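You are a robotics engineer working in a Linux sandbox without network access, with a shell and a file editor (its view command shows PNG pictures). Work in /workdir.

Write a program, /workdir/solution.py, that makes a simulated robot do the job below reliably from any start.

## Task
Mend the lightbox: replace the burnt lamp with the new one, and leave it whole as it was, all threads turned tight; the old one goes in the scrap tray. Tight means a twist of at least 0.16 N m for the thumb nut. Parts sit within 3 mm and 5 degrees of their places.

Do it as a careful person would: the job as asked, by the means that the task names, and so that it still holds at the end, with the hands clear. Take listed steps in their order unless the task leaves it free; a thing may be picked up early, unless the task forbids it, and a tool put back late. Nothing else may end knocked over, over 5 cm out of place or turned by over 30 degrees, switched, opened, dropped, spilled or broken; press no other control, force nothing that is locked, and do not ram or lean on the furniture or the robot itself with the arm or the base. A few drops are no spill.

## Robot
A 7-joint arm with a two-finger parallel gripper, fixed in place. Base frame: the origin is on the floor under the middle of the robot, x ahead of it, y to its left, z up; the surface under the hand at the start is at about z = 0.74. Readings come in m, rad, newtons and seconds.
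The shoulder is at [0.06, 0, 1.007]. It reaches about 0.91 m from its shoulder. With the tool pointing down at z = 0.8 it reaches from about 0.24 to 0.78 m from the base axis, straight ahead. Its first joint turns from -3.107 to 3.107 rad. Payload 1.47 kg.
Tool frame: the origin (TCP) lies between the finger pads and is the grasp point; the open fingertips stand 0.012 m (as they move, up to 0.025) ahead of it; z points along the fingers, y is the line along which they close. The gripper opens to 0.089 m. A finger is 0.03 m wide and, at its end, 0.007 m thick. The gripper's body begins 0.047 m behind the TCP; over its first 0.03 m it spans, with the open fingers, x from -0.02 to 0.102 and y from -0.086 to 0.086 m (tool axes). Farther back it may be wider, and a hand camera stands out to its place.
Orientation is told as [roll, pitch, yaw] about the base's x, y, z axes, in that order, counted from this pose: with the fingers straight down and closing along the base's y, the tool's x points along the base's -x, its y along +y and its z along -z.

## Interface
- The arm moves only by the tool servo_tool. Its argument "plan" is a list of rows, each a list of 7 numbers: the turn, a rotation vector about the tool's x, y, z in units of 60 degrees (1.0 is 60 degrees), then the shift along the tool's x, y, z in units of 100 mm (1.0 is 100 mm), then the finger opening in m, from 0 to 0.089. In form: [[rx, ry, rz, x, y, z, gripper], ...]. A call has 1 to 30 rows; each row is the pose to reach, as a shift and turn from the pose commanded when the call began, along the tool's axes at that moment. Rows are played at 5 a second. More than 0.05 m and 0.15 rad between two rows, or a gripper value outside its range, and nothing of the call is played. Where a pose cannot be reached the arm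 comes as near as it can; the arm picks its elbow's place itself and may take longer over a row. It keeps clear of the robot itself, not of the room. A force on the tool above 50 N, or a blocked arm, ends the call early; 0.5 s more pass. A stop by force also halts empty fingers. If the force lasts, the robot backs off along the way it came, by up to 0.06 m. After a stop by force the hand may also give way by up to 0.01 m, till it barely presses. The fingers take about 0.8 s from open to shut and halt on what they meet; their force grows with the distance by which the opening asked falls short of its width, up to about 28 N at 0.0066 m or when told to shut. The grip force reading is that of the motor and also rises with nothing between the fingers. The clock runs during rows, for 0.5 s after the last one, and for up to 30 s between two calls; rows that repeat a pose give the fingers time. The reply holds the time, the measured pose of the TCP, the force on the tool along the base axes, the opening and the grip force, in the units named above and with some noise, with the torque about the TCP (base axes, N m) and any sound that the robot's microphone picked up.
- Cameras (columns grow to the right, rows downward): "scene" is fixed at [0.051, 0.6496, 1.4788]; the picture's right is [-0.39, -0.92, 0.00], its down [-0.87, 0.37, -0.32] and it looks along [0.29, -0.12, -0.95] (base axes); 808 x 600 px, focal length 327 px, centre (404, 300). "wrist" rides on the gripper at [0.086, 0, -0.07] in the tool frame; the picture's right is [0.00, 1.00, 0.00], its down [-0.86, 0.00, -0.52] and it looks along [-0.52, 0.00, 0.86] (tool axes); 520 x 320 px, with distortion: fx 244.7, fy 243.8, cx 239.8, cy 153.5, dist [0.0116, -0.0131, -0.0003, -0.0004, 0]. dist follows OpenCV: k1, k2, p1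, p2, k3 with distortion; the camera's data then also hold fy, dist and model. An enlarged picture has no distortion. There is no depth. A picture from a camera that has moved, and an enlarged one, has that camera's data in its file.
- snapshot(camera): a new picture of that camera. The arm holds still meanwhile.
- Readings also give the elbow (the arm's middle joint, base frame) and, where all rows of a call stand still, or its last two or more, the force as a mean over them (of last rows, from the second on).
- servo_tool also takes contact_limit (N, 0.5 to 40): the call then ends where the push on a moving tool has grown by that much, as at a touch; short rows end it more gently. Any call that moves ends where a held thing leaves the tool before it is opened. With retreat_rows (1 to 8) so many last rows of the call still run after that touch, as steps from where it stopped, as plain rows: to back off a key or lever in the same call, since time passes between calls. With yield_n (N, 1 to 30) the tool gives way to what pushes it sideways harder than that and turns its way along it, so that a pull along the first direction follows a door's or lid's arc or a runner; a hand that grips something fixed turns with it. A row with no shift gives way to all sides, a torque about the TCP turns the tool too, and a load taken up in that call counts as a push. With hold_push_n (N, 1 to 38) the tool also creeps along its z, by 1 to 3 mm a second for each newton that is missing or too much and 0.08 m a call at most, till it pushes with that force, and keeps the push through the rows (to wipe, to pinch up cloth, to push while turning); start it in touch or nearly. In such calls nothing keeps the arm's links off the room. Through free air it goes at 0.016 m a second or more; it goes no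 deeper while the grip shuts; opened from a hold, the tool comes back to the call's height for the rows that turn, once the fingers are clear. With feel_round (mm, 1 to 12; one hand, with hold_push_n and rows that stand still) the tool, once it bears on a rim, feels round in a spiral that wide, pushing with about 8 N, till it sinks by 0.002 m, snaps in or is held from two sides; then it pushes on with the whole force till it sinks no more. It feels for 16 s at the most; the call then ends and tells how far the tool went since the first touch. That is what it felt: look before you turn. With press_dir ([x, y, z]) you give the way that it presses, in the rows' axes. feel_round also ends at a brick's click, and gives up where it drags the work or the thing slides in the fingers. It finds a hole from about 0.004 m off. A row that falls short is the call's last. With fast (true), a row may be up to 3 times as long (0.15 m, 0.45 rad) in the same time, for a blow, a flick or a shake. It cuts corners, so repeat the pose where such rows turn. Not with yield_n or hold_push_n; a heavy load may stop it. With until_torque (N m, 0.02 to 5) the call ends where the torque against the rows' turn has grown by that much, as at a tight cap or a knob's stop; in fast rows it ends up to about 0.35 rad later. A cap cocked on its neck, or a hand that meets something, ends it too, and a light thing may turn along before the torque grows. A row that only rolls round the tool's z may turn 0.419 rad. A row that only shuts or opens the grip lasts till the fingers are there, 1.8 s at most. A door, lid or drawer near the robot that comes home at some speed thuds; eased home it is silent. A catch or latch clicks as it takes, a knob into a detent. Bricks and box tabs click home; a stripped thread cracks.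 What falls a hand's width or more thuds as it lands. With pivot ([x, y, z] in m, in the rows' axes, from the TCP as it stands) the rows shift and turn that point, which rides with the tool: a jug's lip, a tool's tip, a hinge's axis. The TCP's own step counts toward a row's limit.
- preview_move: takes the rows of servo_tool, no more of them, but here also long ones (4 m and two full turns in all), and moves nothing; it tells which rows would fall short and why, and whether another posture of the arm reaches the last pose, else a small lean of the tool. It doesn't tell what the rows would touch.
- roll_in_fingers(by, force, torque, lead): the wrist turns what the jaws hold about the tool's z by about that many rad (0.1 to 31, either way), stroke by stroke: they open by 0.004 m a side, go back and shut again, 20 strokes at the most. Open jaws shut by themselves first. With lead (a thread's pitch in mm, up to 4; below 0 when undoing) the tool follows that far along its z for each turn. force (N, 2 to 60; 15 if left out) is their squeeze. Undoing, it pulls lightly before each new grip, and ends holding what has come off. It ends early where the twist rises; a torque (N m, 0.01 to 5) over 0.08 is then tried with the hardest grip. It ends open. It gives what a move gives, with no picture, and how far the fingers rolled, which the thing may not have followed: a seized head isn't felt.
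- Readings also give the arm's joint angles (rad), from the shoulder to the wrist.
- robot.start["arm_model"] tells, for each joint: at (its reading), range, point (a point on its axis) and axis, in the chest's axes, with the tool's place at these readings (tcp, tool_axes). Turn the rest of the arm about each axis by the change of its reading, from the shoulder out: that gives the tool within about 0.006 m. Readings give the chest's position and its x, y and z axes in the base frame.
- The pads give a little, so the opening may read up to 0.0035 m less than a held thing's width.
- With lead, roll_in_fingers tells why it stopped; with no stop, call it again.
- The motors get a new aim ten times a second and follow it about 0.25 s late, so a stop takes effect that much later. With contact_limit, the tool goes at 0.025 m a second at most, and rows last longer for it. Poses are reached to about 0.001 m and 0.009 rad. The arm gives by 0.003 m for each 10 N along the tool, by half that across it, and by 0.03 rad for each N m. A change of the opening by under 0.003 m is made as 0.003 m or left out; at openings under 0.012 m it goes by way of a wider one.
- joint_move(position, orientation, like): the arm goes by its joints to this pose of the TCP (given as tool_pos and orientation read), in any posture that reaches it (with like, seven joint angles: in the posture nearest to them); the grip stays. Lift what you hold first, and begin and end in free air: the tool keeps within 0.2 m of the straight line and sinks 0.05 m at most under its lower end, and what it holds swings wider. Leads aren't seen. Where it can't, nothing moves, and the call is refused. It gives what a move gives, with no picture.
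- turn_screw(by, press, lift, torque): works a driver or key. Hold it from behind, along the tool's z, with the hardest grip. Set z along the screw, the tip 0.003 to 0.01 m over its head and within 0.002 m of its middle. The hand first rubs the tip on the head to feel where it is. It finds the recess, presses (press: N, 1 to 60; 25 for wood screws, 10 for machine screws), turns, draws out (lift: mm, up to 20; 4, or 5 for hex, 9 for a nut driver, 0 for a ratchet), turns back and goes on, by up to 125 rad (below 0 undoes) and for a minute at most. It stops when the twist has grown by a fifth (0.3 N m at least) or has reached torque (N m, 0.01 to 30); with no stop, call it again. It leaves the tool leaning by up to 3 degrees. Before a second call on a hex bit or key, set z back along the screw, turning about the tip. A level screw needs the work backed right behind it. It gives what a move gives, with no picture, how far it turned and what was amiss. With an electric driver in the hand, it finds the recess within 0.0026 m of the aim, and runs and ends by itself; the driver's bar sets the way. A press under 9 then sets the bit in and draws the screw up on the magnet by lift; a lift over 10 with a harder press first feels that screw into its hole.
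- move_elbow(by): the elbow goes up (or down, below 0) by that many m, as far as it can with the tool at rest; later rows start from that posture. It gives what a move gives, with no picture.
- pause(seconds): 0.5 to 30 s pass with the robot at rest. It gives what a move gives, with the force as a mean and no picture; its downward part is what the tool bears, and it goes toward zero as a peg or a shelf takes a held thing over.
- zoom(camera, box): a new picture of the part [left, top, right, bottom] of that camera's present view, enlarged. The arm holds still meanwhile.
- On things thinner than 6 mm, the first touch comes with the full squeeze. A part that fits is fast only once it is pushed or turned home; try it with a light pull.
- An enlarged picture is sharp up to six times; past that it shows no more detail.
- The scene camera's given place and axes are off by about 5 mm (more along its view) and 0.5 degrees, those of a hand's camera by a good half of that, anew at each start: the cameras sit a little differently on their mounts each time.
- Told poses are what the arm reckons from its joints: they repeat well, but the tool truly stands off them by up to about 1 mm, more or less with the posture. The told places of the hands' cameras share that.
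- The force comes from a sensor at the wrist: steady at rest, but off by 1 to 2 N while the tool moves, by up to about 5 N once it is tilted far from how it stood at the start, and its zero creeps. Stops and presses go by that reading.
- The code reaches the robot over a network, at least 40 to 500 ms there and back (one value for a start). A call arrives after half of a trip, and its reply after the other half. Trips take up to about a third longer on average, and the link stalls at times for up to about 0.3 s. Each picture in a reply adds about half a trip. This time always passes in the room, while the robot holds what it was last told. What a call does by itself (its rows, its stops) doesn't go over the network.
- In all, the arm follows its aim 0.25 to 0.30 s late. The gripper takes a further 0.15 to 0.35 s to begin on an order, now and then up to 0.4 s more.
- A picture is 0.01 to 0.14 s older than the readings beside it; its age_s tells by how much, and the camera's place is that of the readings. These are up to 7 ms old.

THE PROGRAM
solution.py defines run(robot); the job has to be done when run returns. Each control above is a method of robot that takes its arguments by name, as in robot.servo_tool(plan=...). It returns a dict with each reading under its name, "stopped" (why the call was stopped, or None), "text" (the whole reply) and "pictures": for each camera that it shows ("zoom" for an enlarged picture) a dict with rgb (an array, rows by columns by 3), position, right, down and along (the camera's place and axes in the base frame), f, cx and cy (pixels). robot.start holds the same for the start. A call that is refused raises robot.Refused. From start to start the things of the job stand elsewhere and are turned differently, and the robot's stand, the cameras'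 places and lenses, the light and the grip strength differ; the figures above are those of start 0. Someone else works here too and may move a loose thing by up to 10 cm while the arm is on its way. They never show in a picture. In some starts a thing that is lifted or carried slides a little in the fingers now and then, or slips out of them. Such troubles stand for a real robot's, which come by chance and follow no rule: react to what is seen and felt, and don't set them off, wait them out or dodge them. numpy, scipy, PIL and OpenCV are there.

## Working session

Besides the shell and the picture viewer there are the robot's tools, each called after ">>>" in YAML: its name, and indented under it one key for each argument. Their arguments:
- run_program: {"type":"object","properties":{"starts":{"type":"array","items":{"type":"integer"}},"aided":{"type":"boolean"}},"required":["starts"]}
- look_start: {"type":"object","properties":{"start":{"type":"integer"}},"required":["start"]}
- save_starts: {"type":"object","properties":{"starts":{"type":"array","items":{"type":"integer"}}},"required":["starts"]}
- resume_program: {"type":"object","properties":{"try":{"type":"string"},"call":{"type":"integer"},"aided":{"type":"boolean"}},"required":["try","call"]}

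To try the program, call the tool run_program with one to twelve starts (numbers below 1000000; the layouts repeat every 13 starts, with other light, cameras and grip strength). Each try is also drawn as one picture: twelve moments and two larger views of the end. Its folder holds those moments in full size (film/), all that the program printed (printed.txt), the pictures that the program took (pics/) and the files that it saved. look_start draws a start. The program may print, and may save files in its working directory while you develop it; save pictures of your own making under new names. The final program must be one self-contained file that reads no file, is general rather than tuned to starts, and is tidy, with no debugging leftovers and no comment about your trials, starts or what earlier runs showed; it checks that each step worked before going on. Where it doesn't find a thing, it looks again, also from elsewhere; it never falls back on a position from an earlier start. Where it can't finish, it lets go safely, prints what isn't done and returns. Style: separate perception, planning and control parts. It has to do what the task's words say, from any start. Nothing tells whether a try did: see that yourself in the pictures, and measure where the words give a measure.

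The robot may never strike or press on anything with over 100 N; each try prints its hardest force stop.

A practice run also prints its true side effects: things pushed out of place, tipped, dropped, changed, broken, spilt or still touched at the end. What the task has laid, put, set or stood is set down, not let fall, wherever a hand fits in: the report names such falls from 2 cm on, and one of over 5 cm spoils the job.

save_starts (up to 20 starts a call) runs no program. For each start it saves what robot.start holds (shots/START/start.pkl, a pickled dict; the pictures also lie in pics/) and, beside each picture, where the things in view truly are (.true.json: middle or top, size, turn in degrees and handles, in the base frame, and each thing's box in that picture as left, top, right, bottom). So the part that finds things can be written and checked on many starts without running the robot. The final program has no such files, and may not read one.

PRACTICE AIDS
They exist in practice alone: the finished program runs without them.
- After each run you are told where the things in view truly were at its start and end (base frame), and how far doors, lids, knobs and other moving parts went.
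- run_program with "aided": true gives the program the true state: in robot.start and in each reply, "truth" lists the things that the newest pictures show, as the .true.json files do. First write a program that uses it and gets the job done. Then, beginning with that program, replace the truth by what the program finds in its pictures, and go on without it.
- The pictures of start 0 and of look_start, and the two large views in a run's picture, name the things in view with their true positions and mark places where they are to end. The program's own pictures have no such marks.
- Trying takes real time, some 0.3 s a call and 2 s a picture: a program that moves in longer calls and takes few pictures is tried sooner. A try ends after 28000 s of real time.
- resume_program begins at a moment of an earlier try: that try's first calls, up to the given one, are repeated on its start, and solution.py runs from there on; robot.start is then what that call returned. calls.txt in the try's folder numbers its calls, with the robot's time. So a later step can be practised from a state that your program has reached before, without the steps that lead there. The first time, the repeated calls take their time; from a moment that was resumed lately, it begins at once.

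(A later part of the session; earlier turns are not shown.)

```bash
cd /workdir; cat src/d_planning.py
```

```text
# ---------------------------------------------------------------------------------------------
# Planning: reach, clearance, paths, view points, grasps and free places
# ---------------------------------------------------------------------------------------------

UPPER_ARM, FOREARM, WRIST_OFFSET, HAND_LENGTH = 0.2977, 0.3511, 0.076, 0.247
FOREARM_CRANK = 0.222               # how far the forearm's own axis dips under the line from elbow to wrist
NEAREST, FARTHEST = 0.30, 0.685     # from the shoulder's axis, for fine work with the hand upright
ROLL_LIMIT = 2.4
CARD_SLOPE = 2.0                    # the standing cards lean back: rise over run
PASS_HEIGHT = 0.070                 # of the fingertips and their load, for passing over the things
TIPPING = 0.95                      # how far the hand tilts sideways to bring a part past its balance


def straight(start, goal, step, turn_step=0.12):
    """Evenly spaced poses on the straight way to the goal, without the start."""
    shift, turn = goal[:3, 3] - start[:3, 3], turn_of(inverse(start) @ goal)
    count = max(1, int(np.ceil(max(norm(shift) / step, norm(turn) / turn_step) - 1e-6)))
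    return [pose(shift * k / count) @ start @ pose(turn=turn * k / count) for k in range(1, count + 1)]


def blend(start, goal, part):
    """The level pose that lies this part of the way to the goal."""
    x, y, z = start[:3, 3] + part * (goal[:3, 3] - start[:3, 3])
    return flat(x, y, z, yaw_of(start) + part * wrap(yaw_of(goal) - yaw_of(start)))


def backed(tool, distance):
    """The pose from which the tool comes down by this distance with its fingers staying in their planes."""
    way = UP - tool[2, 1] * tool[:3, 1]
    return pose(distance * way / norm(way)) @ tool


def tilted(thing, angle):
    """The change of pose that tips a thing by this angle over one of its long lower edges."""
    return rolled(angle, -np.sign(angle) * thing.size[1] / 2)


def cheapest(options, surcharge):
    """The best (cost, option) once surcharges are added; the options come cheapest first."""
    best = np.inf, None
    for cost, option in options:
        if cost >= best[0]:
            break
        best = min(best, (cost + surcharge(option), option), key=cost_of)
    return best


def cost_of(option):
    return option[0]


class Planner:
    """Chooses poses and paths from what the world holds; it moves nothing.

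    The hand's roll is its heading against the line from the shoulder: at 0 its camera is on the far side.
    """

    def __init__(self, world, shoulder):
        self.world, self.shoulder = world, shoulder
        self.tried = []

    def bearing(self, points):
        return np.arctan2(points[..., 1] - self.shoulder[1], points[..., 0] - self.shoulder[0])

    def radius(self, points):
        return norm(points[..., :2] - self.shoulder[:2], axis=-1)

    def point(self, bearing, radius, z):
        return np.array([*(self.shoulder[:2] + radius * np.array([np.cos(bearing), np.sin(bearing)])), z])

    def outward(self, position, angle):
        """The lean that points the fingers away from the shoulder by this angle."""
        bearing = self.bearing(position)
        return angle * np.array([np.sin(bearing), -np.cos(bearing), 0])

    def hand(self, position, roll, lean=(0, 0, 0)):
        return pose(position, lean) @ flat(yaw=self.bearing(position) + roll) @ FINGERS_DOWN

    def roll_and_lean(self, tool):
        axis = np.cross(-UP, tool[:3, 2])
        lean = axis / (norm(axis) + 1e-12) * np.arcsin(min(1.0, norm(axis)))
        return wrap(yaw_of(pose(turn=-lean) @ tool) - self.bearing(tool[:3, 3])), lean

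    def wrist(self, tool):
        """The way from the shoulder to the middle of the wrist."""
        way = tool[:3, 3] - HAND_LENGTH * tool[:3, 2] - self.shoulder
        across = way - (way @ tool[:3, 2]) * tool[:3, 2]
        return way - WRIST_OFFSET * across / norm(across)

    def spare_reach(self, tool):
        return min(UPPER_ARM + FOREARM - norm(self.wrist(tool)),
                   self.radius(tool[:3, 3] - HAND_LENGTH * tool[:3, 2]) - 0.22)

    def wrist_bend(self, tool):
        """The angle between the forearm and the hand; toward none, the wrist may flip and wring the arm."""
        x, y, z = wrist = self.wrist(tool)
        cosine = (FOREARM ** 2 + wrist @ wrist - UPPER_ARM ** 2) / (2 * FOREARM * norm(wrist))
        dip = np.arctan2(-z, np.hypot(x, y)) + np.arccos(min(1.0, cosine)) + FOREARM_CRANK
        outward, sideways, up = carried(flat(yaw=-np.arctan2(y, x)), tool[:3, 2])
        return np.hypot(max(0.0, np.arctan2(-up, outward) - dip), sideways)

    def card_clearance(self, points):
        table = self.world.table
        if table is None:
            return 1.0
        height = points[:, 2] - self.world.level
        return np.where(height > 0.28, 1.0, table.at(table.tall, points) + height / CARD_SLOPE).min()

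    def strain(self, tool, gap, spare=0.012):
        """By how much the hand at this pose overreaches, strains the wrist or comes too near a card."""
        points = [HAND_BODY, finger_points(gap)[::5]]
        if self.world.held:
            points.append(carried(self.world.grasp, self.world.held.footprint()))
        return (max(0, spare - self.spare_reach(tool)) + 0.04 * max(0, 0.25 - self.wrist_bend(tool))
                + 0.1 * max(0, abs(self.roll_and_lean(tool)[0]) - ROLL_LIMIT)
                + max(0, 0.005 - self.card_clearance(carried(tool, np.vstack(points)))))

    def crowding(self, tool, gap, but):
        """By how much the hand at this pose comes too near the things round it."""
        points = carried(tool, np.vstack([HAND_BODY, finger_points(gap)]))
        return max([0.0] + [0.002 - thing.clearance(points).min() for thing in self.world.lying(but)])

    def passing(self, tool, gap):
        """This pose, raised as far as the hand and its load need for passing over the things."""
        world = self.world
        points = [finger_points(gap), HAND_BODY]
        if world.held:
            points.append(carried(world.grasp, world.held.footprint()))
        return raised(tool, max(0.0, world.level + PASS_HEIGHT - carried(tool, np.vstack(points))[:, 2].min()))

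    def route(self, start, goal, gap, roll=None):
        """Poses that lead up from the start, over the things and round the cards, and down to the goal."""
        (start_roll, start_lean), (goal_roll, goal_lean) = self.roll_and_lean(start), self.roll_and_lean(goal)
        if roll is not None:
            start_roll = roll + wrap(start_roll - roll)
        shift = goal[:3, 3] - start[:3, 3]
        if norm(shift[:2]) < 0.004 and norm(turn_of(inverse(start) @ goal)) < 0.03:
            return straight(start, goal, 0.02)
        count = int(max(norm(shift) / 0.03, abs(goal_roll - start_roll) / 0.12, norm(goal_lean - start_lean) / 0.1))
        ways = []
        for bulge in (0, 0.04, 0.08, 0.12, -0.08):
            way = []
            for part in np.linspace(0, 1, count + 3):
                position = start[:3, 3] + part * shift
                inward = self.radius(position) - bulge * min(1, 3 * part, 3 - 3 * part)
                tool = self.hand(self.point(self.bearing(position), inward, position[2]),
                                 start_roll + part * (goal_roll - start_roll),
                                 start_lean + part * (goal_lean - start_lean))
                way.append(self.passing(tool, gap))
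            ways.append((sum(self.strain(tool, gap, 0.005) for tool in way) + 0.02 * abs(bulge), way))
            if ways[-1][0] == 0:
                break
        way = min(ways, key=cost_of)[1]
        corners = [start, way[0], *way, way[-1], goal]
        return [tool for here, there in zip(corners, corners[1:]) for tool in straight(here, there, 0.03, 0.14)]

    def vantage(self, field, spots, heading, height, gap, turns=(0, 0.6, -0.6, 1.2, -1.2, 1.8, -1.8)):
        """The pose, near this heading and height, from which the hand's camera sees the spots best."""
        middle = spots.mean(0)
        leans = (0,) if self.world.held else (0, 0.3, 0.6)
        options = []
        for turn, ahead, aside, angle in itertools.product(turns, np.arange(-0.16, 0.13, 0.02),
                                                           (0, 0.045, -0.045, 0.09, -0.09), leans):
            position = carried(flat(*middle[:2], self.world.level + height, heading + turn), [ahead, aside, 0])
            tool = pose(position, self.outward(position, angle)) @ flat(yaw=heading + turn) @ FINGERS_DOWN
            local = carried(inverse(tool), spots)
            unseen = 1 - field.shows(field.project(local)).mean()
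            distance = norm(local - field.camera[:3, 3], axis=1).mean()
            options.append((unseen + distance + 0.1 * abs(turn) + 0.15 * angle, tool))
        return cheapest(sorted(options, key=cost_of), lambda tool: 200 * self.strain(tool, gap))[1]

    @staticmethod
    def grip_pose(thing, heading, shift, pitch=0.0, tip=0.0, grip=None):
        """The tool's pose in the thing's frame when it holds the thing with this lean."""
        depth = tip_depth(thing.size[1])
        turned = flat(yaw=heading) @ pose(turn=(tip, 0, 0)) @ pose(turn=(0, -pitch, 0)) @ FINGERS_DOWN
        pinch = carried(turned, [-min(0.010, 0.025 * pitch), 0, depth - 0.005])
        half = thing.size[1] / 2 + (0.016 if tip else 0)
        lowest = carried(turned, lattice(0.015, half, depth, 2, 2))[:, 2].min()
        return flat(shift - pinch[0], -pinch[1], (thing.grip if grip is None else grip) - lowest) @ turned

    def opening_for(self, thing, tool, extra=0.0):
        """The widest useful opening that fits between the thing's neighbours, and its crowding."""
        options = [(self.crowding(tool, thing.size[1] + extra + play, thing), -play) for play in (0.016, 0.010, 0.006)]
        crowding, play = min(options)
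        return thing.size[1] + extra - play, crowding

    def upright_grasp(self, thing, goal=None):
        """The best tool pose and opening for taking the thing from above, or None.

        With a goal, the hand has to be able to bring the thing there too.
        """
        if thing.round:
            square_on = self.bearing(thing.place[:3, 3]) - yaw_of(thing.place)
            holds = [(square_on + roll, 0.0, 0.0) for roll in np.arange(-4, 5) * 0.4]
        else:
            holds = [(heading, np.cos(heading) * (thing.shift + more), more)
                     for heading in (0, np.pi) for more in (0, 0.02, 0.04)]
        options = []
        for (heading, shift, more), higher in itertools.product(holds, (0, 0.003, 0.006)):
            if higher and thing.grip + higher > thing.size[2] - 0.0045:
                continue
            hold = self.grip_pose(thing, heading, shift, grip=thing.grip + higher)
            tool = thing.place @ hold
            opening, crowding = self.opening_for(thing, tool)
            strain = self.strain(tool, opening, 0.02)
            rolls = [self.roll_and_lean(tool)[0]]
            if goal is not None:
                strain += self.strain(goal @ hold, opening, 0.02)
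                rolls.append(self.roll_and_lean(goal @ hold)[0])
            if strain < 0.005:
                cost = 300 * (strain + crowding) + 150 * higher + 20 * more + 0.3 * max(map(abs, rolls))
                options.append((cost, tool, opening))
        return min(options, key=cost_of)[1:] if options else None

    def leaning_grasp(self, thing, grip):
        """The tool pose, opening and resulting grasp for a thing that an upright hand cannot take.

        A narrow, light thing may also be taken askew or from the side: the closing jaws square it up.
        """
        narrow = thing.size[1] < 0.02
        ends = thing.size[0] / 2 - (0.017 if narrow else 0.09)
        headings = ([self.bearing(thing.place[:3, 3]) - yaw_of(thing.place) + turn for turn in (0, 0.4, -0.4)]
                    if thing.round else (0, np.pi))
        options = []
        for heading, shift, pitch, skew, tip in itertools.product(
                headings, (0,) if thing.round else np.linspace(-ends, ends, 5), np.arange(0, 0.95, 0.15),
                np.arange(-3, 4) * 0.17 if narrow else (0,), (0, 0.17, -0.17, 0.34, -0.34) if narrow else (0,)):
            tool = thing.place @ self.grip_pose(thing, heading + skew, shift, pitch, tip, grip)
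            cost = 0.5 * pitch + 1.5 * abs(skew) + 3 * abs(tip) + 3 * abs(shift)
            options.append((cost + 300 * max(0, 0.012 - self.spare_reach(tool)), tool, skew,
                            self.grip_pose(thing, heading, shift, pitch, 0, grip)))
        best, best_cost = None, np.inf
        for cost, tool, skew, hold in sorted(options, key=cost_of):
            if cost < best_cost:
                opening, crowding = self.opening_for(thing, tool, 0.038 * abs(skew))
                cost += 300 * (crowding + self.strain(tool, opening))
            if cost < best_cost:
                best, best_cost = (tool, opening, inverse(hold)), cost
        return best if best_cost < 8 else None

    def astray_grasp(self, part):
        """The cost, then the tool pose, opening and resulting grasp, for a long part that lies anyhow.

        The hand may meet its sides a little askew, as far as both fingers still reach them.
        """
        length, width, height = part.size
        options = []
        for heading, shift, pitch, overlap in itertools.product(
                (0, np.pi), np.linspace(-1, 1, 9) * min(0.075, length / 2 - 0.017), np.arange(-2, 6) * 0.15,
                (0.007, 0.010, 0.013)):
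            hold = self.grip_pose(part, heading, shift, pitch, grip=height - overlap)
            for tip in np.linspace(-1, 1, 7) * min(0.45, 2 * (overlap - 0.004) / width):
                tool = part.place @ rolled(tip, 0, height - overlap / 2) @ hold
                if tool[2, 2] < -0.65:
                    cost = (3 * abs(tip) + 15 * abs(shift) + 0.5 * abs(pitch) + tilt_of(tool) + 60 * (0.013 - overlap)
                            + 300 * max(0, 0.012 - self.spare_reach(tool))
                            + sum(norm(tool[:3, 3] - position) < 0.012 for position in self.tried))
                    options.append((cost, (tool, width + 2 * overlap * abs(tip), inverse(hold))))

        def trouble(tool, opening):
            lowest = carried(tool, np.vstack([HAND_BODY, finger_points(opening)]))[:, 2].min()
            return (self.strain(tool, opening) + 3 * max(0, self.world.level + 0.0015 - lowest)
                    + 2 * max(self.crowding(backed(tool, back), opening, part) for back in (0, 0.015)))

        options = [(cost + 50 * (0.016 - play), (tool, span + play, grasp))
                   for cost, (tool, span, grasp) in options for play in (0.016, 0.008)]
        return cheapest(sorted(options, key=cost_of), lambda option: 400 * trouble(*option[:2]))

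    def any_grasp(self, part):
        """The tool pose, opening and resulting grasp for taking a fallen part, or None.

        The part is then described by the face that is its underside in that grasp.
        """
        if part.round:
            return self.upright_grasp(part) or self.leaning_grasp(part, 0.003)
        whole, options = part.whole_place(), []
        for quarter in part.lying_ways():
            part.lie(whole, quarter)
            cost, grasp = self.astray_grasp(part)
            options.append((cost + 0.3 * (quarter != 0), quarter, grasp))
        cost, quarter, grasp = min(options, key=cost_of)
        part.lie(whole, quarter)
        if cost > 12:
            return None
        self.tried.append(grasp[0][:3, 3])
        return grasp

    def tipping(self):
        """Where to stand the held part and by what angle to tilt it for tipping it over; None if that fails."""
        world = self.world
        part, options = world.held, []
        length, width, height = part.size
        for angle in {1: [-TIPPING], 2: [TIPPING, -TIPPING], 3: [TIPPING]}[part.quarter]:
            hold = tilted(part, angle) @ inverse(world.grasp)
            if carried(hold, finger_points(width))[:, 2].min() > 0:
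                ground = Thing(part.name, part.shape, (length, width + height + 0.02, height))
                stand = flat(y=np.sign(angle) * (height / 2 + 0.01))
                place = self.free_place(ground, stand @ hold, gap=width + 0.006)
                if place is not None:
                    options.append((self.strain(place @ stand @ hold, width), place @ stand, angle))
        return min(options, key=cost_of)[1:] if options else None

    def tipping_push(self, tool, angle):
        """The poses in which the trailing fingertip pushes a part, let go in this tilted pose, past its balance."""
        part, grasp = self.world.held, self.world.grasp
        _, width, height = part.size
        way, stand = np.sign(angle), tool @ grasp @ inverse(tilted(part, angle))
        fingertip = [0, way * width / 2, carried(inverse(grasp), [0, 0, tip_depth(width)])[2]]
        last = max(TIPPING + 0.2, np.arctan2(width, height) + 0.4)
        arc = [carried(stand @ tilted(part, way * each), fingertip) for each in np.linspace(TIPPING, last, 8)]
        slack = carried(stand @ tilted(part, angle), np.subtract(fingertip, [0, way * 0.002, 0])) - arc[0]
        return [pose(point - arc[0] + slack * [1, 1, 0] + 0.0007 * UP) @ tool for point in arc]

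    def slide_grasp(self, handle, goal):
        """The tool pose, opening and grasp for sliding the lightbox, held by `handle`, to the goal."""
        options = []
        for heading, shift, pitch in itertools.product((0, np.pi), np.arange(-3, 4) * 0.018, (0, 0.2, 0.4, 0.6)):
            hold = self.grip_pose(handle, heading, shift, pitch)
            tool, opening = handle.place @ hold, handle.size[1] + 0.014
            trouble = (self.strain(tool, opening) + self.strain(goal @ hold, opening)
                       + sum(self.crowding(place @ hold, opening, self.world.box) for place in (handle.place, goal)))
            cost = 300 * trouble + 10 * abs(shift) + 3 * pitch + 0.1 * abs(self.roll_and_lean(tool)[0])
            options.append((cost, tool, opening, inverse(hold)))
        return min(options, key=cost_of)[1:]

    def room(self, but):
        """The map of the distance to the nearest thing or to the end of the bare table."""
        table = self.world.table
        return np.min([table.bare] + [thing.distance(table.points) for thing in self.world.lying(but)], 0)

    def layings(self, thing, room, near, reach, yaws):
        """Ways to lay the thing round `near`: their positions, their yaws and the room round each."""
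        middles = square(flat(*near[:2, 3], self.world.level), reach, 0.01).reshape(-1, 3)
        rooms = [self.world.table.at(room, middles[:, None] + carried(flat(yaw=yaw), thing.footprint())).min(1)
                 for yaw in yaws]
        return np.tile(middles, (len(yaws), 1)), np.repeat(yaws, len(middles)), np.concatenate(rooms)

    def free_place(self, thing, hold, spoken_for=(), gap=None):
        """A free place near the lightbox for the thing, or None; `hold` is the tool's pose in its frame."""
        table, near = self.world.table, self.world.box.place
        room = np.min([self.room(thing)] + [other.distance(table.points) for other in spoken_for], 0)
        heading = yaw_of(hold)
        yaws = [self.bearing(near[:3, 3]) - heading] if thing.round else np.arange(0, 2 * np.pi, np.pi / 18)
        middles, yaws, rooms = self.layings(thing, room, near, 0.45, yaws)
        radius, roll = self.radius(middles), abs(wrap(yaws + heading - self.bearing(middles)))
        costs = (40 * np.maximum(0.04 - rooms, 0) + 300 * np.maximum(0.018 - rooms, 0)
                 + norm(middles[:, :2] - near[:2, 3], axis=1) + 0.05 * roll + 3 * np.maximum(roll - 1.7, 0)
                 + 3 * np.maximum(radius - 0.58, 0) + 100 * np.maximum(radius - FARTHEST + 0.025, 0)
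                 + 100 * np.maximum(NEAREST + 0.03 - radius, 0)
                 + 10 * np.maximum(0.16 - table.at(table.tall, middles), 0))
        places = ((costs[k], flat(*middles[k], yaws[k])) for k in costs.argsort()[:3000] if rooms[k] > 0.005)
        gap = gap or thing.size[1] + 0.016
        return cheapest(places, lambda place: 200 * self.strain(place @ hold, gap)
                        + 2 * max(0.0, min(0.6, tilt_of(hold)) - self.wrist_bend(place @ hold))
                        + 500 * self.crowding(place @ hold, gap, thing))[1]

    def awkwardness(self, middles, yaws):
        """How badly the lightbox would stand here for turning its nuts with the hand upright."""
        table = self.world.table
        along = STUD_X * np.stack([np.cos(yaws), np.sin(yaws), 0 * yaws], -1)
        studs = np.stack([middles + along, middles - along])
        radius = self.radius(studs)
        return (np.maximum(radius - FARTHEST, 0) + np.maximum(NEAREST - radius, 0)
                + np.maximum(0.09 - table.at(table.tall, studs), 0)).max(0)

    def box_is_workable(self, slack=0.005):
        place = self.world.box.place
        return self.awkwardness(place[:3, 3], yaw_of(place)) < slack

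    def box_place(self, near, workable):
        """The place nearest to `near` that the lightbox can be slid to; if asked, one good for working."""
        box, table = self.world.box, self.world.table
        room = self.room(box)
        turns = np.arange(-10, 11) * 0.08
        middles, yaws, rooms = self.layings(box, room, near, 0.25, yaw_of(near) + turns)
        cost = norm(middles[:, :2] - near[:2, 3], axis=1) + 0.15 * abs(yaws - yaw_of(near))
        if workable:
            cost += 30 * self.awkwardness(middles, yaws) + 4 * np.maximum(0.03 - rooms, 0)
        least = min(0.01, *(table.at(room, carried(place, box.footprint())).min() for place in (box.place, near)))
        least = max(least, -0.02) - 0.003
        for best in (index for index in cost.argsort() if rooms[index] > least):
            goal = flat(*middles[best], yaws[best])
            swept = [carried(blend(box.place, goal, part), box.footprint()) for part in np.linspace(0.1, 1, 10)]
            if table.at(room, np.vstack(swept)).min() > least:
                return goal
        return box.place
```

```bash
cd /workdir; cat src/e_control.py
```

```text
# ---------------------------------------------------------------------------------------------
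# Control: the arm, its touch and its grip
# ---------------------------------------------------------------------------------------------

class Mishap(Exception):
    """A step went wrong in a way that a new look and a new try may mend."""


class NotDone(Exception):
    """A step cannot be done."""


STROKE = 3.0            # the turn of a nut for each grip
STROKE_LEAD = THREAD_PITCH * STROKE / (2 * np.pi)
NUT_PLAY = 0.011        # how much wider than a nut the fingers open between strokes
SPIRAL_PITCH = 0.0012
GIVE = 0.0003           # how far the arm gives along the tool, for each newton


class Arm:
    """Moves the tool through absolute poses; `aim` is the pose that the arm was last told to hold."""

    def __init__(self, robot):
        self.robot = robot
        self.reading = robot.start
        self.aim = self.tool
        self.opening = WIDE_OPEN if self.reading['finger_force'] < 3 and self.gap > 0.085 else self.gap
        self.loaded = False

    @property
    def tool(self):
        return tool_pose(self.reading)

    @property
    def gap(self):
        return self.reading['finger_gap']

    @property
    def roll(self):
        return -self.reading['joint angles'][6]

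    @property
    def load(self):
        """The mean force and the torque on the tool in the last still rows."""
        return np.array(self.reading.get('mean force', self.reading['ft_force'])), np.array(self.reading['moment'])

    def play(self, poses, openings=None, **options):
        """Plays the poses as rows. True if all were reached, False if the arm was stopped."""
        rows = list(zip(poses, [self.opening] * len(poses) if openings is None else openings))
        while rows:
            steps = [inverse(self.aim) @ tool for tool, _ in rows[:30]]
            steps = list(itertools.takewhile(lambda step: norm(turn_of(step)) < 3.1, steps))
            sent, rows = rows[:len(steps)], rows[len(steps):]
            self.reading = self.robot.servo_tool(
                plan=[[*map(float, turn_of(step) / (np.pi / 3)), *map(float, step[:3, 3] / 0.1), float(opening)]
                      for step, (_, opening) in zip(steps, sent)], **options)
            self.aim, self.opening = sent[-1]
            short = 'out of reach' in self.reading['text']
            if short or self.reading['stopped']:
                self.aim = self.tool
            if self.loaded and (self.gap < 0.005 or 'left the tool' in (self.reading['stopped'] or '')):
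                self.loaded = False
                raise Mishap('it slipped out of the fingers')
            if short:
                raise Mishap('a pose was out of reach')
            if self.reading['stopped']:
                return False
        return True

    def follow(self, poses, opening=None):
        """Goes along a free way and comes to rest; the opening changes at its end."""
        openings = [self.opening] * len(poses) + [self.opening if opening is None else opening] * 2
        if not self.play(poses + poses[-1:] * 2, openings):
            raise Mishap(f'the arm was stopped: {self.reading["stopped"]}')

    def move(self, goal, step=0.02):
        self.follow(straight(self.aim, goal, step))

    def rest(self):
        self.follow([self.aim])

    def square_up(self, goal):
        """Frees the wrist's last joint by a small swing where it has stuck short of the goal."""
        for swing in (0.04, -0.04, 0.08):
            if abs(turn_of(inverse(self.tool) @ goal)[2]) < 0.004:
                break
            self.follow([goal @ flat(yaw=swing)] * 2 + [goal])

    def trim_aim(self, tool):
        """Corrects the drift of the aim by a measured pose of the resting tool."""
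        self.aim = pose(0.6 * (tool[:3, 3] - self.aim[:3, 3])) @ self.aim

    def feel_to(self, goal, limit=3.0, step=0.003):
        """Goes straight toward the goal until it touches something; True if it did."""
        start = self.aim
        if self.play(straight(start, goal, step), contact_limit=limit):
            return False
        if "row's line" in self.reading['text']:
            way = goal[:3, 3] - start[:3, 3]
            part = (self.tool[:3, 3] - start[:3, 3]) @ way / (way @ way + 1e-12)
            self.aim = pose(part * way) @ start @ pose(turn=np.clip(part, 0, 1) * turn_of(inverse(start) @ goal))
        return True

    def wiggle(self, inner, outer):
        """Presses lightly while it spirals from one radius out to another, and comes back to the middle."""
        start = self.aim
        radii = np.sqrt(np.linspace(inner ** 2, outer ** 2, 26)[1:])
        way = [start @ flat(radius * np.cos(turn), radius * np.sin(turn), 0, 0.008 * np.sin(2.1 * k))
               for k, (radius, turn) in enumerate(zip(radii, 2 * np.pi * radii / SPIRAL_PITCH))]
        force = self.load[0][2]
        if self.play(way + straight(way[-1], start, outer / 2.9) + [start] * 2, hold_push_n=3.0):
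            self.aim = at_height(start, self.tool[2, 3] - GIVE * np.clip(self.load[0][2] - force, 0, 3))

    def set_opening(self, opening):
        self.loaded = False
        self.play([self.aim] * 2, [opening] * 2)

    def grips(self, thing):
        return thing.size[1] - 0.004 < self.gap < norm(thing.size[1:]) + 0.002

    def shut_on(self, thing):
        """Shuts the fingers; True if they then hold something as thick as this thing."""
        self.set_opening(0.0)
        self.loaded = self.grips(thing)
        return self.loaded

    def ease_elbow(self):
        """Brings the elbow back up when it has swung to the side."""
        if abs(self.reading['joint angles'][2]) > 0.45:
            self.reading = self.robot.move_elbow(by=0.3)
            self.aim = self.tool

    @property
    def wrung(self):
        """Whether the elbow stays at the side or the wrist has flipped; it tells only with the hand upright."""
        angles = self.reading['joint angles']
        return abs(angles[2]) > 0.6 or abs(angles[4]) > 1.5

    def unwind(self, goal, bearing):
        """Goes by the joints to an upright pose in free air, in the usual posture for this bearing."""
        position, orientation = goal[:3, 3], Rotation.from_matrix(goal[:3, :3] @ np.diag([-1, 1, -1])).as_euler('xyz')
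        self.reading = self.robot.joint_move(position=position.tolist(), orientation=orientation.tolist(),
                                             like=[float(bearing), 0.0, 0.0, 1.9, 0.0, 1.2, 0.0])
        self.aim = self.tool

    def stroke(self, nut, way, rise, **options):
        """Opens, turns back, grips and gives the nut between the fingers one stroke.

        `way` is 1 for undoing and -1 for doing up. The hand stands where the stroke is to end,
        `rise` short of its height there. False if the stroke was stopped.
        """
        end = self.aim
        back = [end @ flat(yaw=way * STROKE * k / 8) for k in range(9)]
        self.loaded = False
        self.play(back + back[-1:], [nut.size[1] + NUT_PLAY] * 9 + [0.0])
        done = self.play([raised(tool, rise * k / 8) for k, tool in enumerate(back[::-1])], **options)
        if not self.grips(nut):
            raise Mishap('the nut is not between the fingers')
        return done

    def twist(self, by, torque):
        """Turns the nut with the hardest grip; True if the twist rose to the torque. It ends open."""
        self.loaded = False
        self.reading = self.robot.roll_in_fingers(by=by, force=40, torque=torque,
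                                                  lead=float(np.sign(by)) * THREAD_PITCH * 1000)
        self.aim, self.opening = self.tool, min(self.gap, WIDE_OPEN)
        why = self.reading['stopped'] or ''
        if 'nothing' in why:
            raise Mishap('the nut is not between the fingers')
        return 'rose to the torque' in why

    def pull(self, distance):
        """Pulls the held thing up a little and lets it back; gives the force that this took."""
        start = self.aim
        self.rest()
        slack = self.load[0][2]
        self.follow([raised(start, distance)] * 2)
        taut = self.load[0][2]
        self.follow([start])
        return slack - taut
```

```bash
cd /workdir; sed -n 1,330p src/f_job.py
```

```text
# ---------------------------------------------------------------------------------------------
# The job
# ---------------------------------------------------------------------------------------------

LOOK_HEIGHT = 0.125
TIGHT, BARELY_TIGHT = 0.24, 0.2
ON_BY = 0.0035          # how far a part has to be down its studs or pins to count as on them
HEAVIEST_PART = 2.3     # newtons
TRIES = 10


class Job:
    def __init__(self, robot):
        self.robot = robot
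        self.world, self.eyes, self.arm = World(), Eyes(robot), Arm(robot)
        shoulder = np.add(robot.start['chest position'], robot.start['arm_model']['point'][1])
        self.plan = Planner(self.world, shoulder)
        self.home = None
        self.box_was_slid = False
        self.free_force = np.zeros(3)

    # Getting about

    def go(self, goal, opening=None):
        arm = self.arm
        arm.follow(self.plan.route(arm.aim, goal, arm.gap, arm.roll), opening)

    def hover(self, goal, opening=None):
        """Goes to the passing height over the goal."""
        self.go(self.plan.passing(goal, min(self.arm.gap, opening or WIDE_OPEN)), opening)

    def lower_to(self, goal, slow_part, limit, step):
        """Feels its way down to the goal, slowly for the last part; True if it touched something."""
        arm, near = self.arm, backed(goal, slow_part)
        if near[2, 3] < arm.aim[2, 3] and arm.feel_to(near, 5.0, 0.005):
            return True
        return arm.feel_to(goal, limit, step)

    def look_from(self, tool):
        self.hover(tool, None if self.world.held else WIDE_OPEN)
        if not self.world.held:
            self.ease_arm()
            if self.arm.gap < WIDE_OPEN - 0.003:
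                self.arm.rest()
        return self.look()

    def ease_arm(self):
        """Brings the empty arm back to its usual posture; the hand ends where it is."""
        arm, here = self.arm, self.arm.aim
        arm.ease_elbow()
        if arm.wrung and tilt_of(here) < 0.1:
            bearing, height = self.plan.bearing(here[:3, 3]), self.world.level + 0.33
            arm.move(at_height(arm.aim, max(arm.aim[2, 3], height - 0.1)))
            arm.unwind(self.plan.hand(self.plan.point(bearing, 0.5, height), 0), bearing)
            self.go(here)

    def look(self):
        """A view from where the hand is. The grasp on a held part is measured anew in it."""
        world = self.world
        view = self.eyes.hand(self.arm.tool, self.arm.gap)
        self.arm.trim_aim(view.tool)
        if world.held:
            match, place = find_in_hand(view, world.held, view.tool @ world.grasp)
            if match > FAIR_MATCH:
                world.grasp = inverse(view.tool) @ place
            view.cover(view.tool @ world.grasp, world.held.shape.blocks)
        return view

    def easy_heading(self, thing):
        """The heading along the thing that rolls the wrist least."""
        bearing = self.plan.bearing(thing.place[:3, 3])
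        return bearing if thing.round else bearing + wrap(2 * (yaw_of(thing.place) - bearing)) / 2

    # Finding things

    def sweep(self, bearing, lean, radius=0.55):
        """Views of the table from high above, round this bearing."""
        bearings = bearing + np.array([-0.6, -0.2, 0.2, 0.6])
        if self.plan.bearing(self.arm.aim[:3, 3]) > bearing:
            bearings = bearings[::-1]
        views = []
        for each in bearings:
            position = self.plan.point(each, radius, self.world.level + 0.31)
            self.go(self.plan.hand(position, 0, self.plan.outward(position, lean)), 0.02)
            self.arm.ease_elbow()
            views.append(self.eyes.hand(self.arm.tool, self.arm.gap))
        return views

    def survey(self):
        """Finds the lightbox, the tray and the new lamp, and maps the table."""
        world, plan = self.world, self.plan
        match, place = find_far([self.eyes.scene()], world.box, flat(z=world.level), 1.0)
        bearing = plan.bearing((place if match > FAIR_MATCH else self.arm.aim)[:3, 3])
        views = []
        for turn, lean in ((0, 0.68), (0, 0.9), (0.9, 0.68), (-0.9, 0.68), (0, 0.4)):
            views += self.sweep(bearing + turn, lean)
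            around = flat(*plan.point(bearing + turn, 0.6, world.level))
            for thing in (world.box, world.tray, world.lamp):
                if thing.place is None:
                    match, place = find_far(views, thing, around, 0.6)
                    if match > GOOD_MATCH:
                        world.set_place(thing, levelled(place, world.level))
                if thing is world.box and thing.place is not None:
                    self.take_grey(views)
            if len(world.lying()) == 3:
                between = (world.box.place[:3, 3] + world.tray.place[:3, 3]) / 2
                views += self.sweep(plan.bearing(between), 0.35, 0.40)
                world.table = Table(views, world.level, world.lying())
                return
        missing = [thing.name for thing in (world.box, world.tray, world.lamp) if thing.place is None]
        raise NotDone('not found: ' + ', '.join(missing))

    def take_grey(self, views):
        greys = [grey for view in views if (grey := grey_round(view, self.world.box.place)) is not None]
        if greys:
            self.eyes.grey = np.median(greys, 0)
            for view in views:
                view.grey = self.eyes.grey

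    def feel_table(self):
        """Measures the table's height by a light touch on a free spot."""
        world, arm = self.world, self.arm
        spot = self.free_place(world.nuts[0], self.plan.grip_pose(world.nuts[0], 0, 0))
        touching = spot @ flat(z=tip_depth(0.02)) @ FINGERS_DOWN
        self.hover(touching, 0.02)
        touched = self.lower_to(raised(touching, -0.02), 0.04, 2.5, 0.0015)
        level = arm.tool[2, 3] - tip_depth(0.02)
        arm.move(raised(arm.aim, 0.02))
        if touched and abs(level - world.level) < 0.016:
            world.level = level
        for thing in world.lying():
            world.set_place(thing, at_height(thing.place, world.level))

    def calibrate(self):
        """Measures how the hand's camera sits, from views of the lightbox at different headings."""
        world, box = self.world, self.world.box
        spots = carried(box.place, box.footprint(0.005, NUT_SEAT))
        bearing = self.plan.bearing(box.place[:3, 3])
        views, sightings = [], []
        for roll, height in ((-2.2, 0.18), (-0.8, 0.10), (0.8, 0.18), (2.2, 0.10)):
            field = self.eyes.field(WIDE_OPEN, world)
            view = self.look_from(self.plan.vantage(field, spots, bearing + roll, height, WIDE_OPEN, (0,)))
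            match, place = find_near(view, box, 0.02, np.arange(-3, 4) * 0.003, UNSURE_HEIGHT)
            if match > FAIR_MATCH:
                views.append(view)
                sightings.append(place)
        result = calibrate(views, sightings, box.shape, world.level) if len(views) >= 3 else None
        if result is None:
            self.locate(box, spreads=UNSURE_HEIGHT)
            raise Mishap('the views of the lightbox disagree')
        self.eyes.correct(result[0])
        world.set_place(box, result[1])
        self.home = box.place

    def locate(self, thing, heading=None, focus=None, spreads=ON_TABLE):
        """Looks at a thing from close by and notes its place; looks farther afield if it is gone."""
        world = self.world
        misses = 0
        for _ in range(8):
            spots = carried(thing.place, thing.footprint(0.004 + 0.03 * misses, thing.size[2] / 2)
                            if focus is None or misses else focus)
            facing = (self.easy_heading(thing) if heading is None else heading) + (0, 0, 1.2, -1.2)[misses % 4]
            height = (LOOK_HEIGHT if not world.held else 0.10) + 0.04 * misses
            gap = self.arm.gap if world.held else WIDE_OPEN
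            view = self.look_from(self.plan.vantage(self.eyes.field(gap, world), spots, facing, height, gap))
            match, place = self.recognise(view, thing, spreads)
            if match < FAIR_MATCH:
                misses += 1
                if misses == 4:
                    break
                continue
            steady = apart(place, thing.place) < 0.012 and abs(wrap(yaw_of(place) - yaw_of(thing.place))) < 0.1
            world.set_place(thing, levelled(place, world.level))
            if steady and not misses:
                return view
            misses = 0
        raise Mishap(f'the {thing.name} is not to be seen')

    def hide_others(self, view, thing):
        """Leaves out of the view whatever might pass for a nut, if a nut is sought."""
        if thing.round:
            for other in self.world.nuts:
                if other is not thing:
                    view.cover(other.place, other.shape.blocks)

    def recognise(self, view, thing, spreads):
        self.hide_others(view, thing)
        near = find_near(view, thing, 0.012, spreads=spreads)
        if near[0] > GOOD_MATCH:
            return near
        far = find_near(view, thing, 0.15, spreads=spreads)
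        return near if near[0] > max(FAIR_MATCH + 0.1, far[0] - 0.12) else max(near, far, key=score_of)

    def search(self, part):
        """Finds a part that may have fallen anyhow near its last place, from views of four sides."""
        world, field = self.world, self.eyes.field(WIDE_OPEN, self.world)
        part.lie(levelled(part.place, world.level), 0)
        best = 0.0, part.place
        for reach, height in ((0.10, 0.18), (0.22, 0.27), (0.10, 0.20)):
            spots = carried(part.place, part.footprint(0.4 * reach, 0.02))
            rolls = np.array([-2.1, -0.7, 0.7, 2.1]) * (-1 if self.arm.roll > 0 else 1)
            views = []
            for heading in self.plan.bearing(part.place[:3, 3]) + rolls:
                tool = self.plan.vantage(field, spots, heading, height, WIDE_OPEN, (0, 0.3, -0.3))
                views.append(self.look_from(tool))
                self.hide_others(views[-1], part)
            match = find_nut(views, part, reach) if part.round else find_astray(views, part, reach, world)
            best = max(best, (match[0] - 0.5 * (reach - 0.10), match[1]), key=score_of)
            if match[0] > FAIR_MATCH:
                if reach < 0.2 and apart(match[1], part.place) < 0.07 and match[0] > FAIR_MATCH + 0.12:
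                    break
                part.place = levelled(match[1], world.level)
        if best[0] < FAIR_MATCH - 0.05:
            raise Mishap(f'the {part.name} is not to be seen')
        part.place = best[1]
        if not part.round:
            part.lie(best[1], part.lying_ways()[0])

    def free_place(self, thing, hold):
        """A free place for the thing that, if possible, leaves room for the long parts still to come off."""
        world, spoken_for = self.world, []
        for other in (world.face, world.frame):
            if other.seated:
                other = copy.copy(other)
                other.place = self.plan.free_place(other, self.plan.grip_pose(other, 0, other.shift), spoken_for)
                if other.place is not None:
                    spoken_for.append(other)
        for others in (spoken_for, []):
            place = self.plan.free_place(thing, hold, others)
            if place is not None:
                return place
        raise NotDone(f'there is no free place for the {thing.name}')

    # Taking and laying down

    def reach_down(self, thing, tool, opening):
        """Brings the open fingers down round a thing and shuts them on it; gives how far off they are."""
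        arm = self.arm
        slow_part = min(thing.size[2], 0.025)
        self.hover(backed(tool, slow_part), opening)
        self.free_force = arm.load[0]
        if self.lower_to(tool, slow_part, 3.0, 0.003) and arm.tool[2, 3] - tool[2, 3] > 0.002:
            arm.feel_to(tool, 5.0, 0.002)
        fingertips = carried(inverse(thing.place) @ arm.tool, finger_points(thing.size[1]))[:, 2].min()
        if fingertips > thing.size[2] - 0.004:
            raise Mishap(f'the fingers met something beside the {thing.name}')
        if not arm.shut_on(thing):
            arm.set_opening(opening)
            raise Mishap(f'the fingers did not get the {thing.name}')
        off = inverse(tool) @ arm.tool
        return pose(off[:3, 3] * [1, 0, 1], turn_of(off) * [0, 1, 0])

    def take(self, part, tool, opening, grasp=None):
        """Grips a part and lifts it clear."""
        off = self.reach_down(part, tool, opening)
        self.lift(part, inverse(off) @ (inverse(tool) @ part.place if grasp is None else grasp))

    def lift(self, part, grasp):
        """Lifts the gripped part off its seat or the table, and makes sure that nothing comes along."""
        world, arm = self.world, self.arm
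        world.held, world.grasp = part, grasp
        start, seated = arm.aim, part.seated
        world.set_seated(part, False)
        arm.move(raised(start, 0.008 + (part.entry if seated else 0.016)), 0.006)
        if self.free_force[2] - arm.load[0][2] > HEAVIEST_PART:
            arm.move(start, 0.004)
            world.set_seated(part, seated)
            self.let_go(part.place)
            raise Mishap(f'something came up with the {part.name}')

    def let_go(self, place):
        """Opens the fingers a little round the held part, which now lies at this place, and draws back."""
        world, arm = self.world, self.arm
        part, world.held = world.held, None
        part.place = place
        arm.set_opening(max(arm.gap, part.size[1]) + 0.007)
        arm.move(backed(arm.aim, min(part.size[2], 0.02) + 0.008), 0.01)

    def set_down(self, place):
        """Sets the held part down at this place; a light press levels it if it has pivoted in the fingers."""
        world, arm = self.world, self.arm
        self.hover(place @ inverse(world.grasp))
        self.look()
        tool = place @ inverse(world.grasp)
        self.hover(tool)
        if not self.lower_to(raised(tool, -0.012), 0.025, 4.0, 0.0015) or arm.tool[2, 3] - tool[2, 3] > 0.010:
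            arm.move(raised(arm.aim, 0.02))
            world.held.place = place
            world.table.rule_out(world.held)
            raise Mishap(f'the {world.held.name} found no level footing')
        self.let_go(place)

    def park(self):
        """Lays the held part, if there is one, on a free place of the table."""
        if self.world.held:
            self.set_down(self.free_place(self.world.held, inverse(self.world.grasp)))

    def tip_over(self):
        """Stands the held part on a lower edge and pushes it over onto the next face; False if it cannot."""
        world, arm, part = self.world, self.arm, self.world.held
        way = self.plan.tipping()
        if way is None:
            return False
        place, angle = way
        tool = place @ tilted(part, angle) @ inverse(world.grasp)
        self.hover(tool)
        if not (arm.feel_to(raised(tool, 0.015), 5.0, 0.005) or arm.feel_to(raised(tool, -0.010), 3.0, 0.0015)):
            raise Mishap(f'the {part.name} found no footing')
        push = self.plan.tipping_push(arm.aim, angle)
        part.place, world.held = place @ tilted(part, np.sign(angle) * np.pi / 2), None
        arm.set_opening(arm.gap + 0.004)
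        arm.play(straight(arm.aim, push[0], 0.002) + push[1:], contact_limit=5.0)
        arm.move(arm.aim @ flat(z=-0.04), 0.008)
        return True

    def fetch(self, part, goal):
        """Takes a loose part so that it can be brought to the goal, laying it nearer first if need be."""
        for _ in range(3):
            self.locate(part)
            turns = (0, np.pi) if part is self.world.lamp else (0,)
            options = [self.plan.upright_grasp(part, None if goal is None else goal @ flat(yaw=turn)) for turn in turns]
            grasp = min((each for each in options if each), default=None,
                        key=lambda each: abs(self.plan.roll_and_lean(each[0])[0]))
            if grasp:
                return self.take(part, *grasp)
            grasp = self.plan.leaning_grasp(part, 0.002)
            if grasp is None:
                raise NotDone(f'the {part.name} is out of reach')
            self.take(part, *grasp)
            self.look()
```

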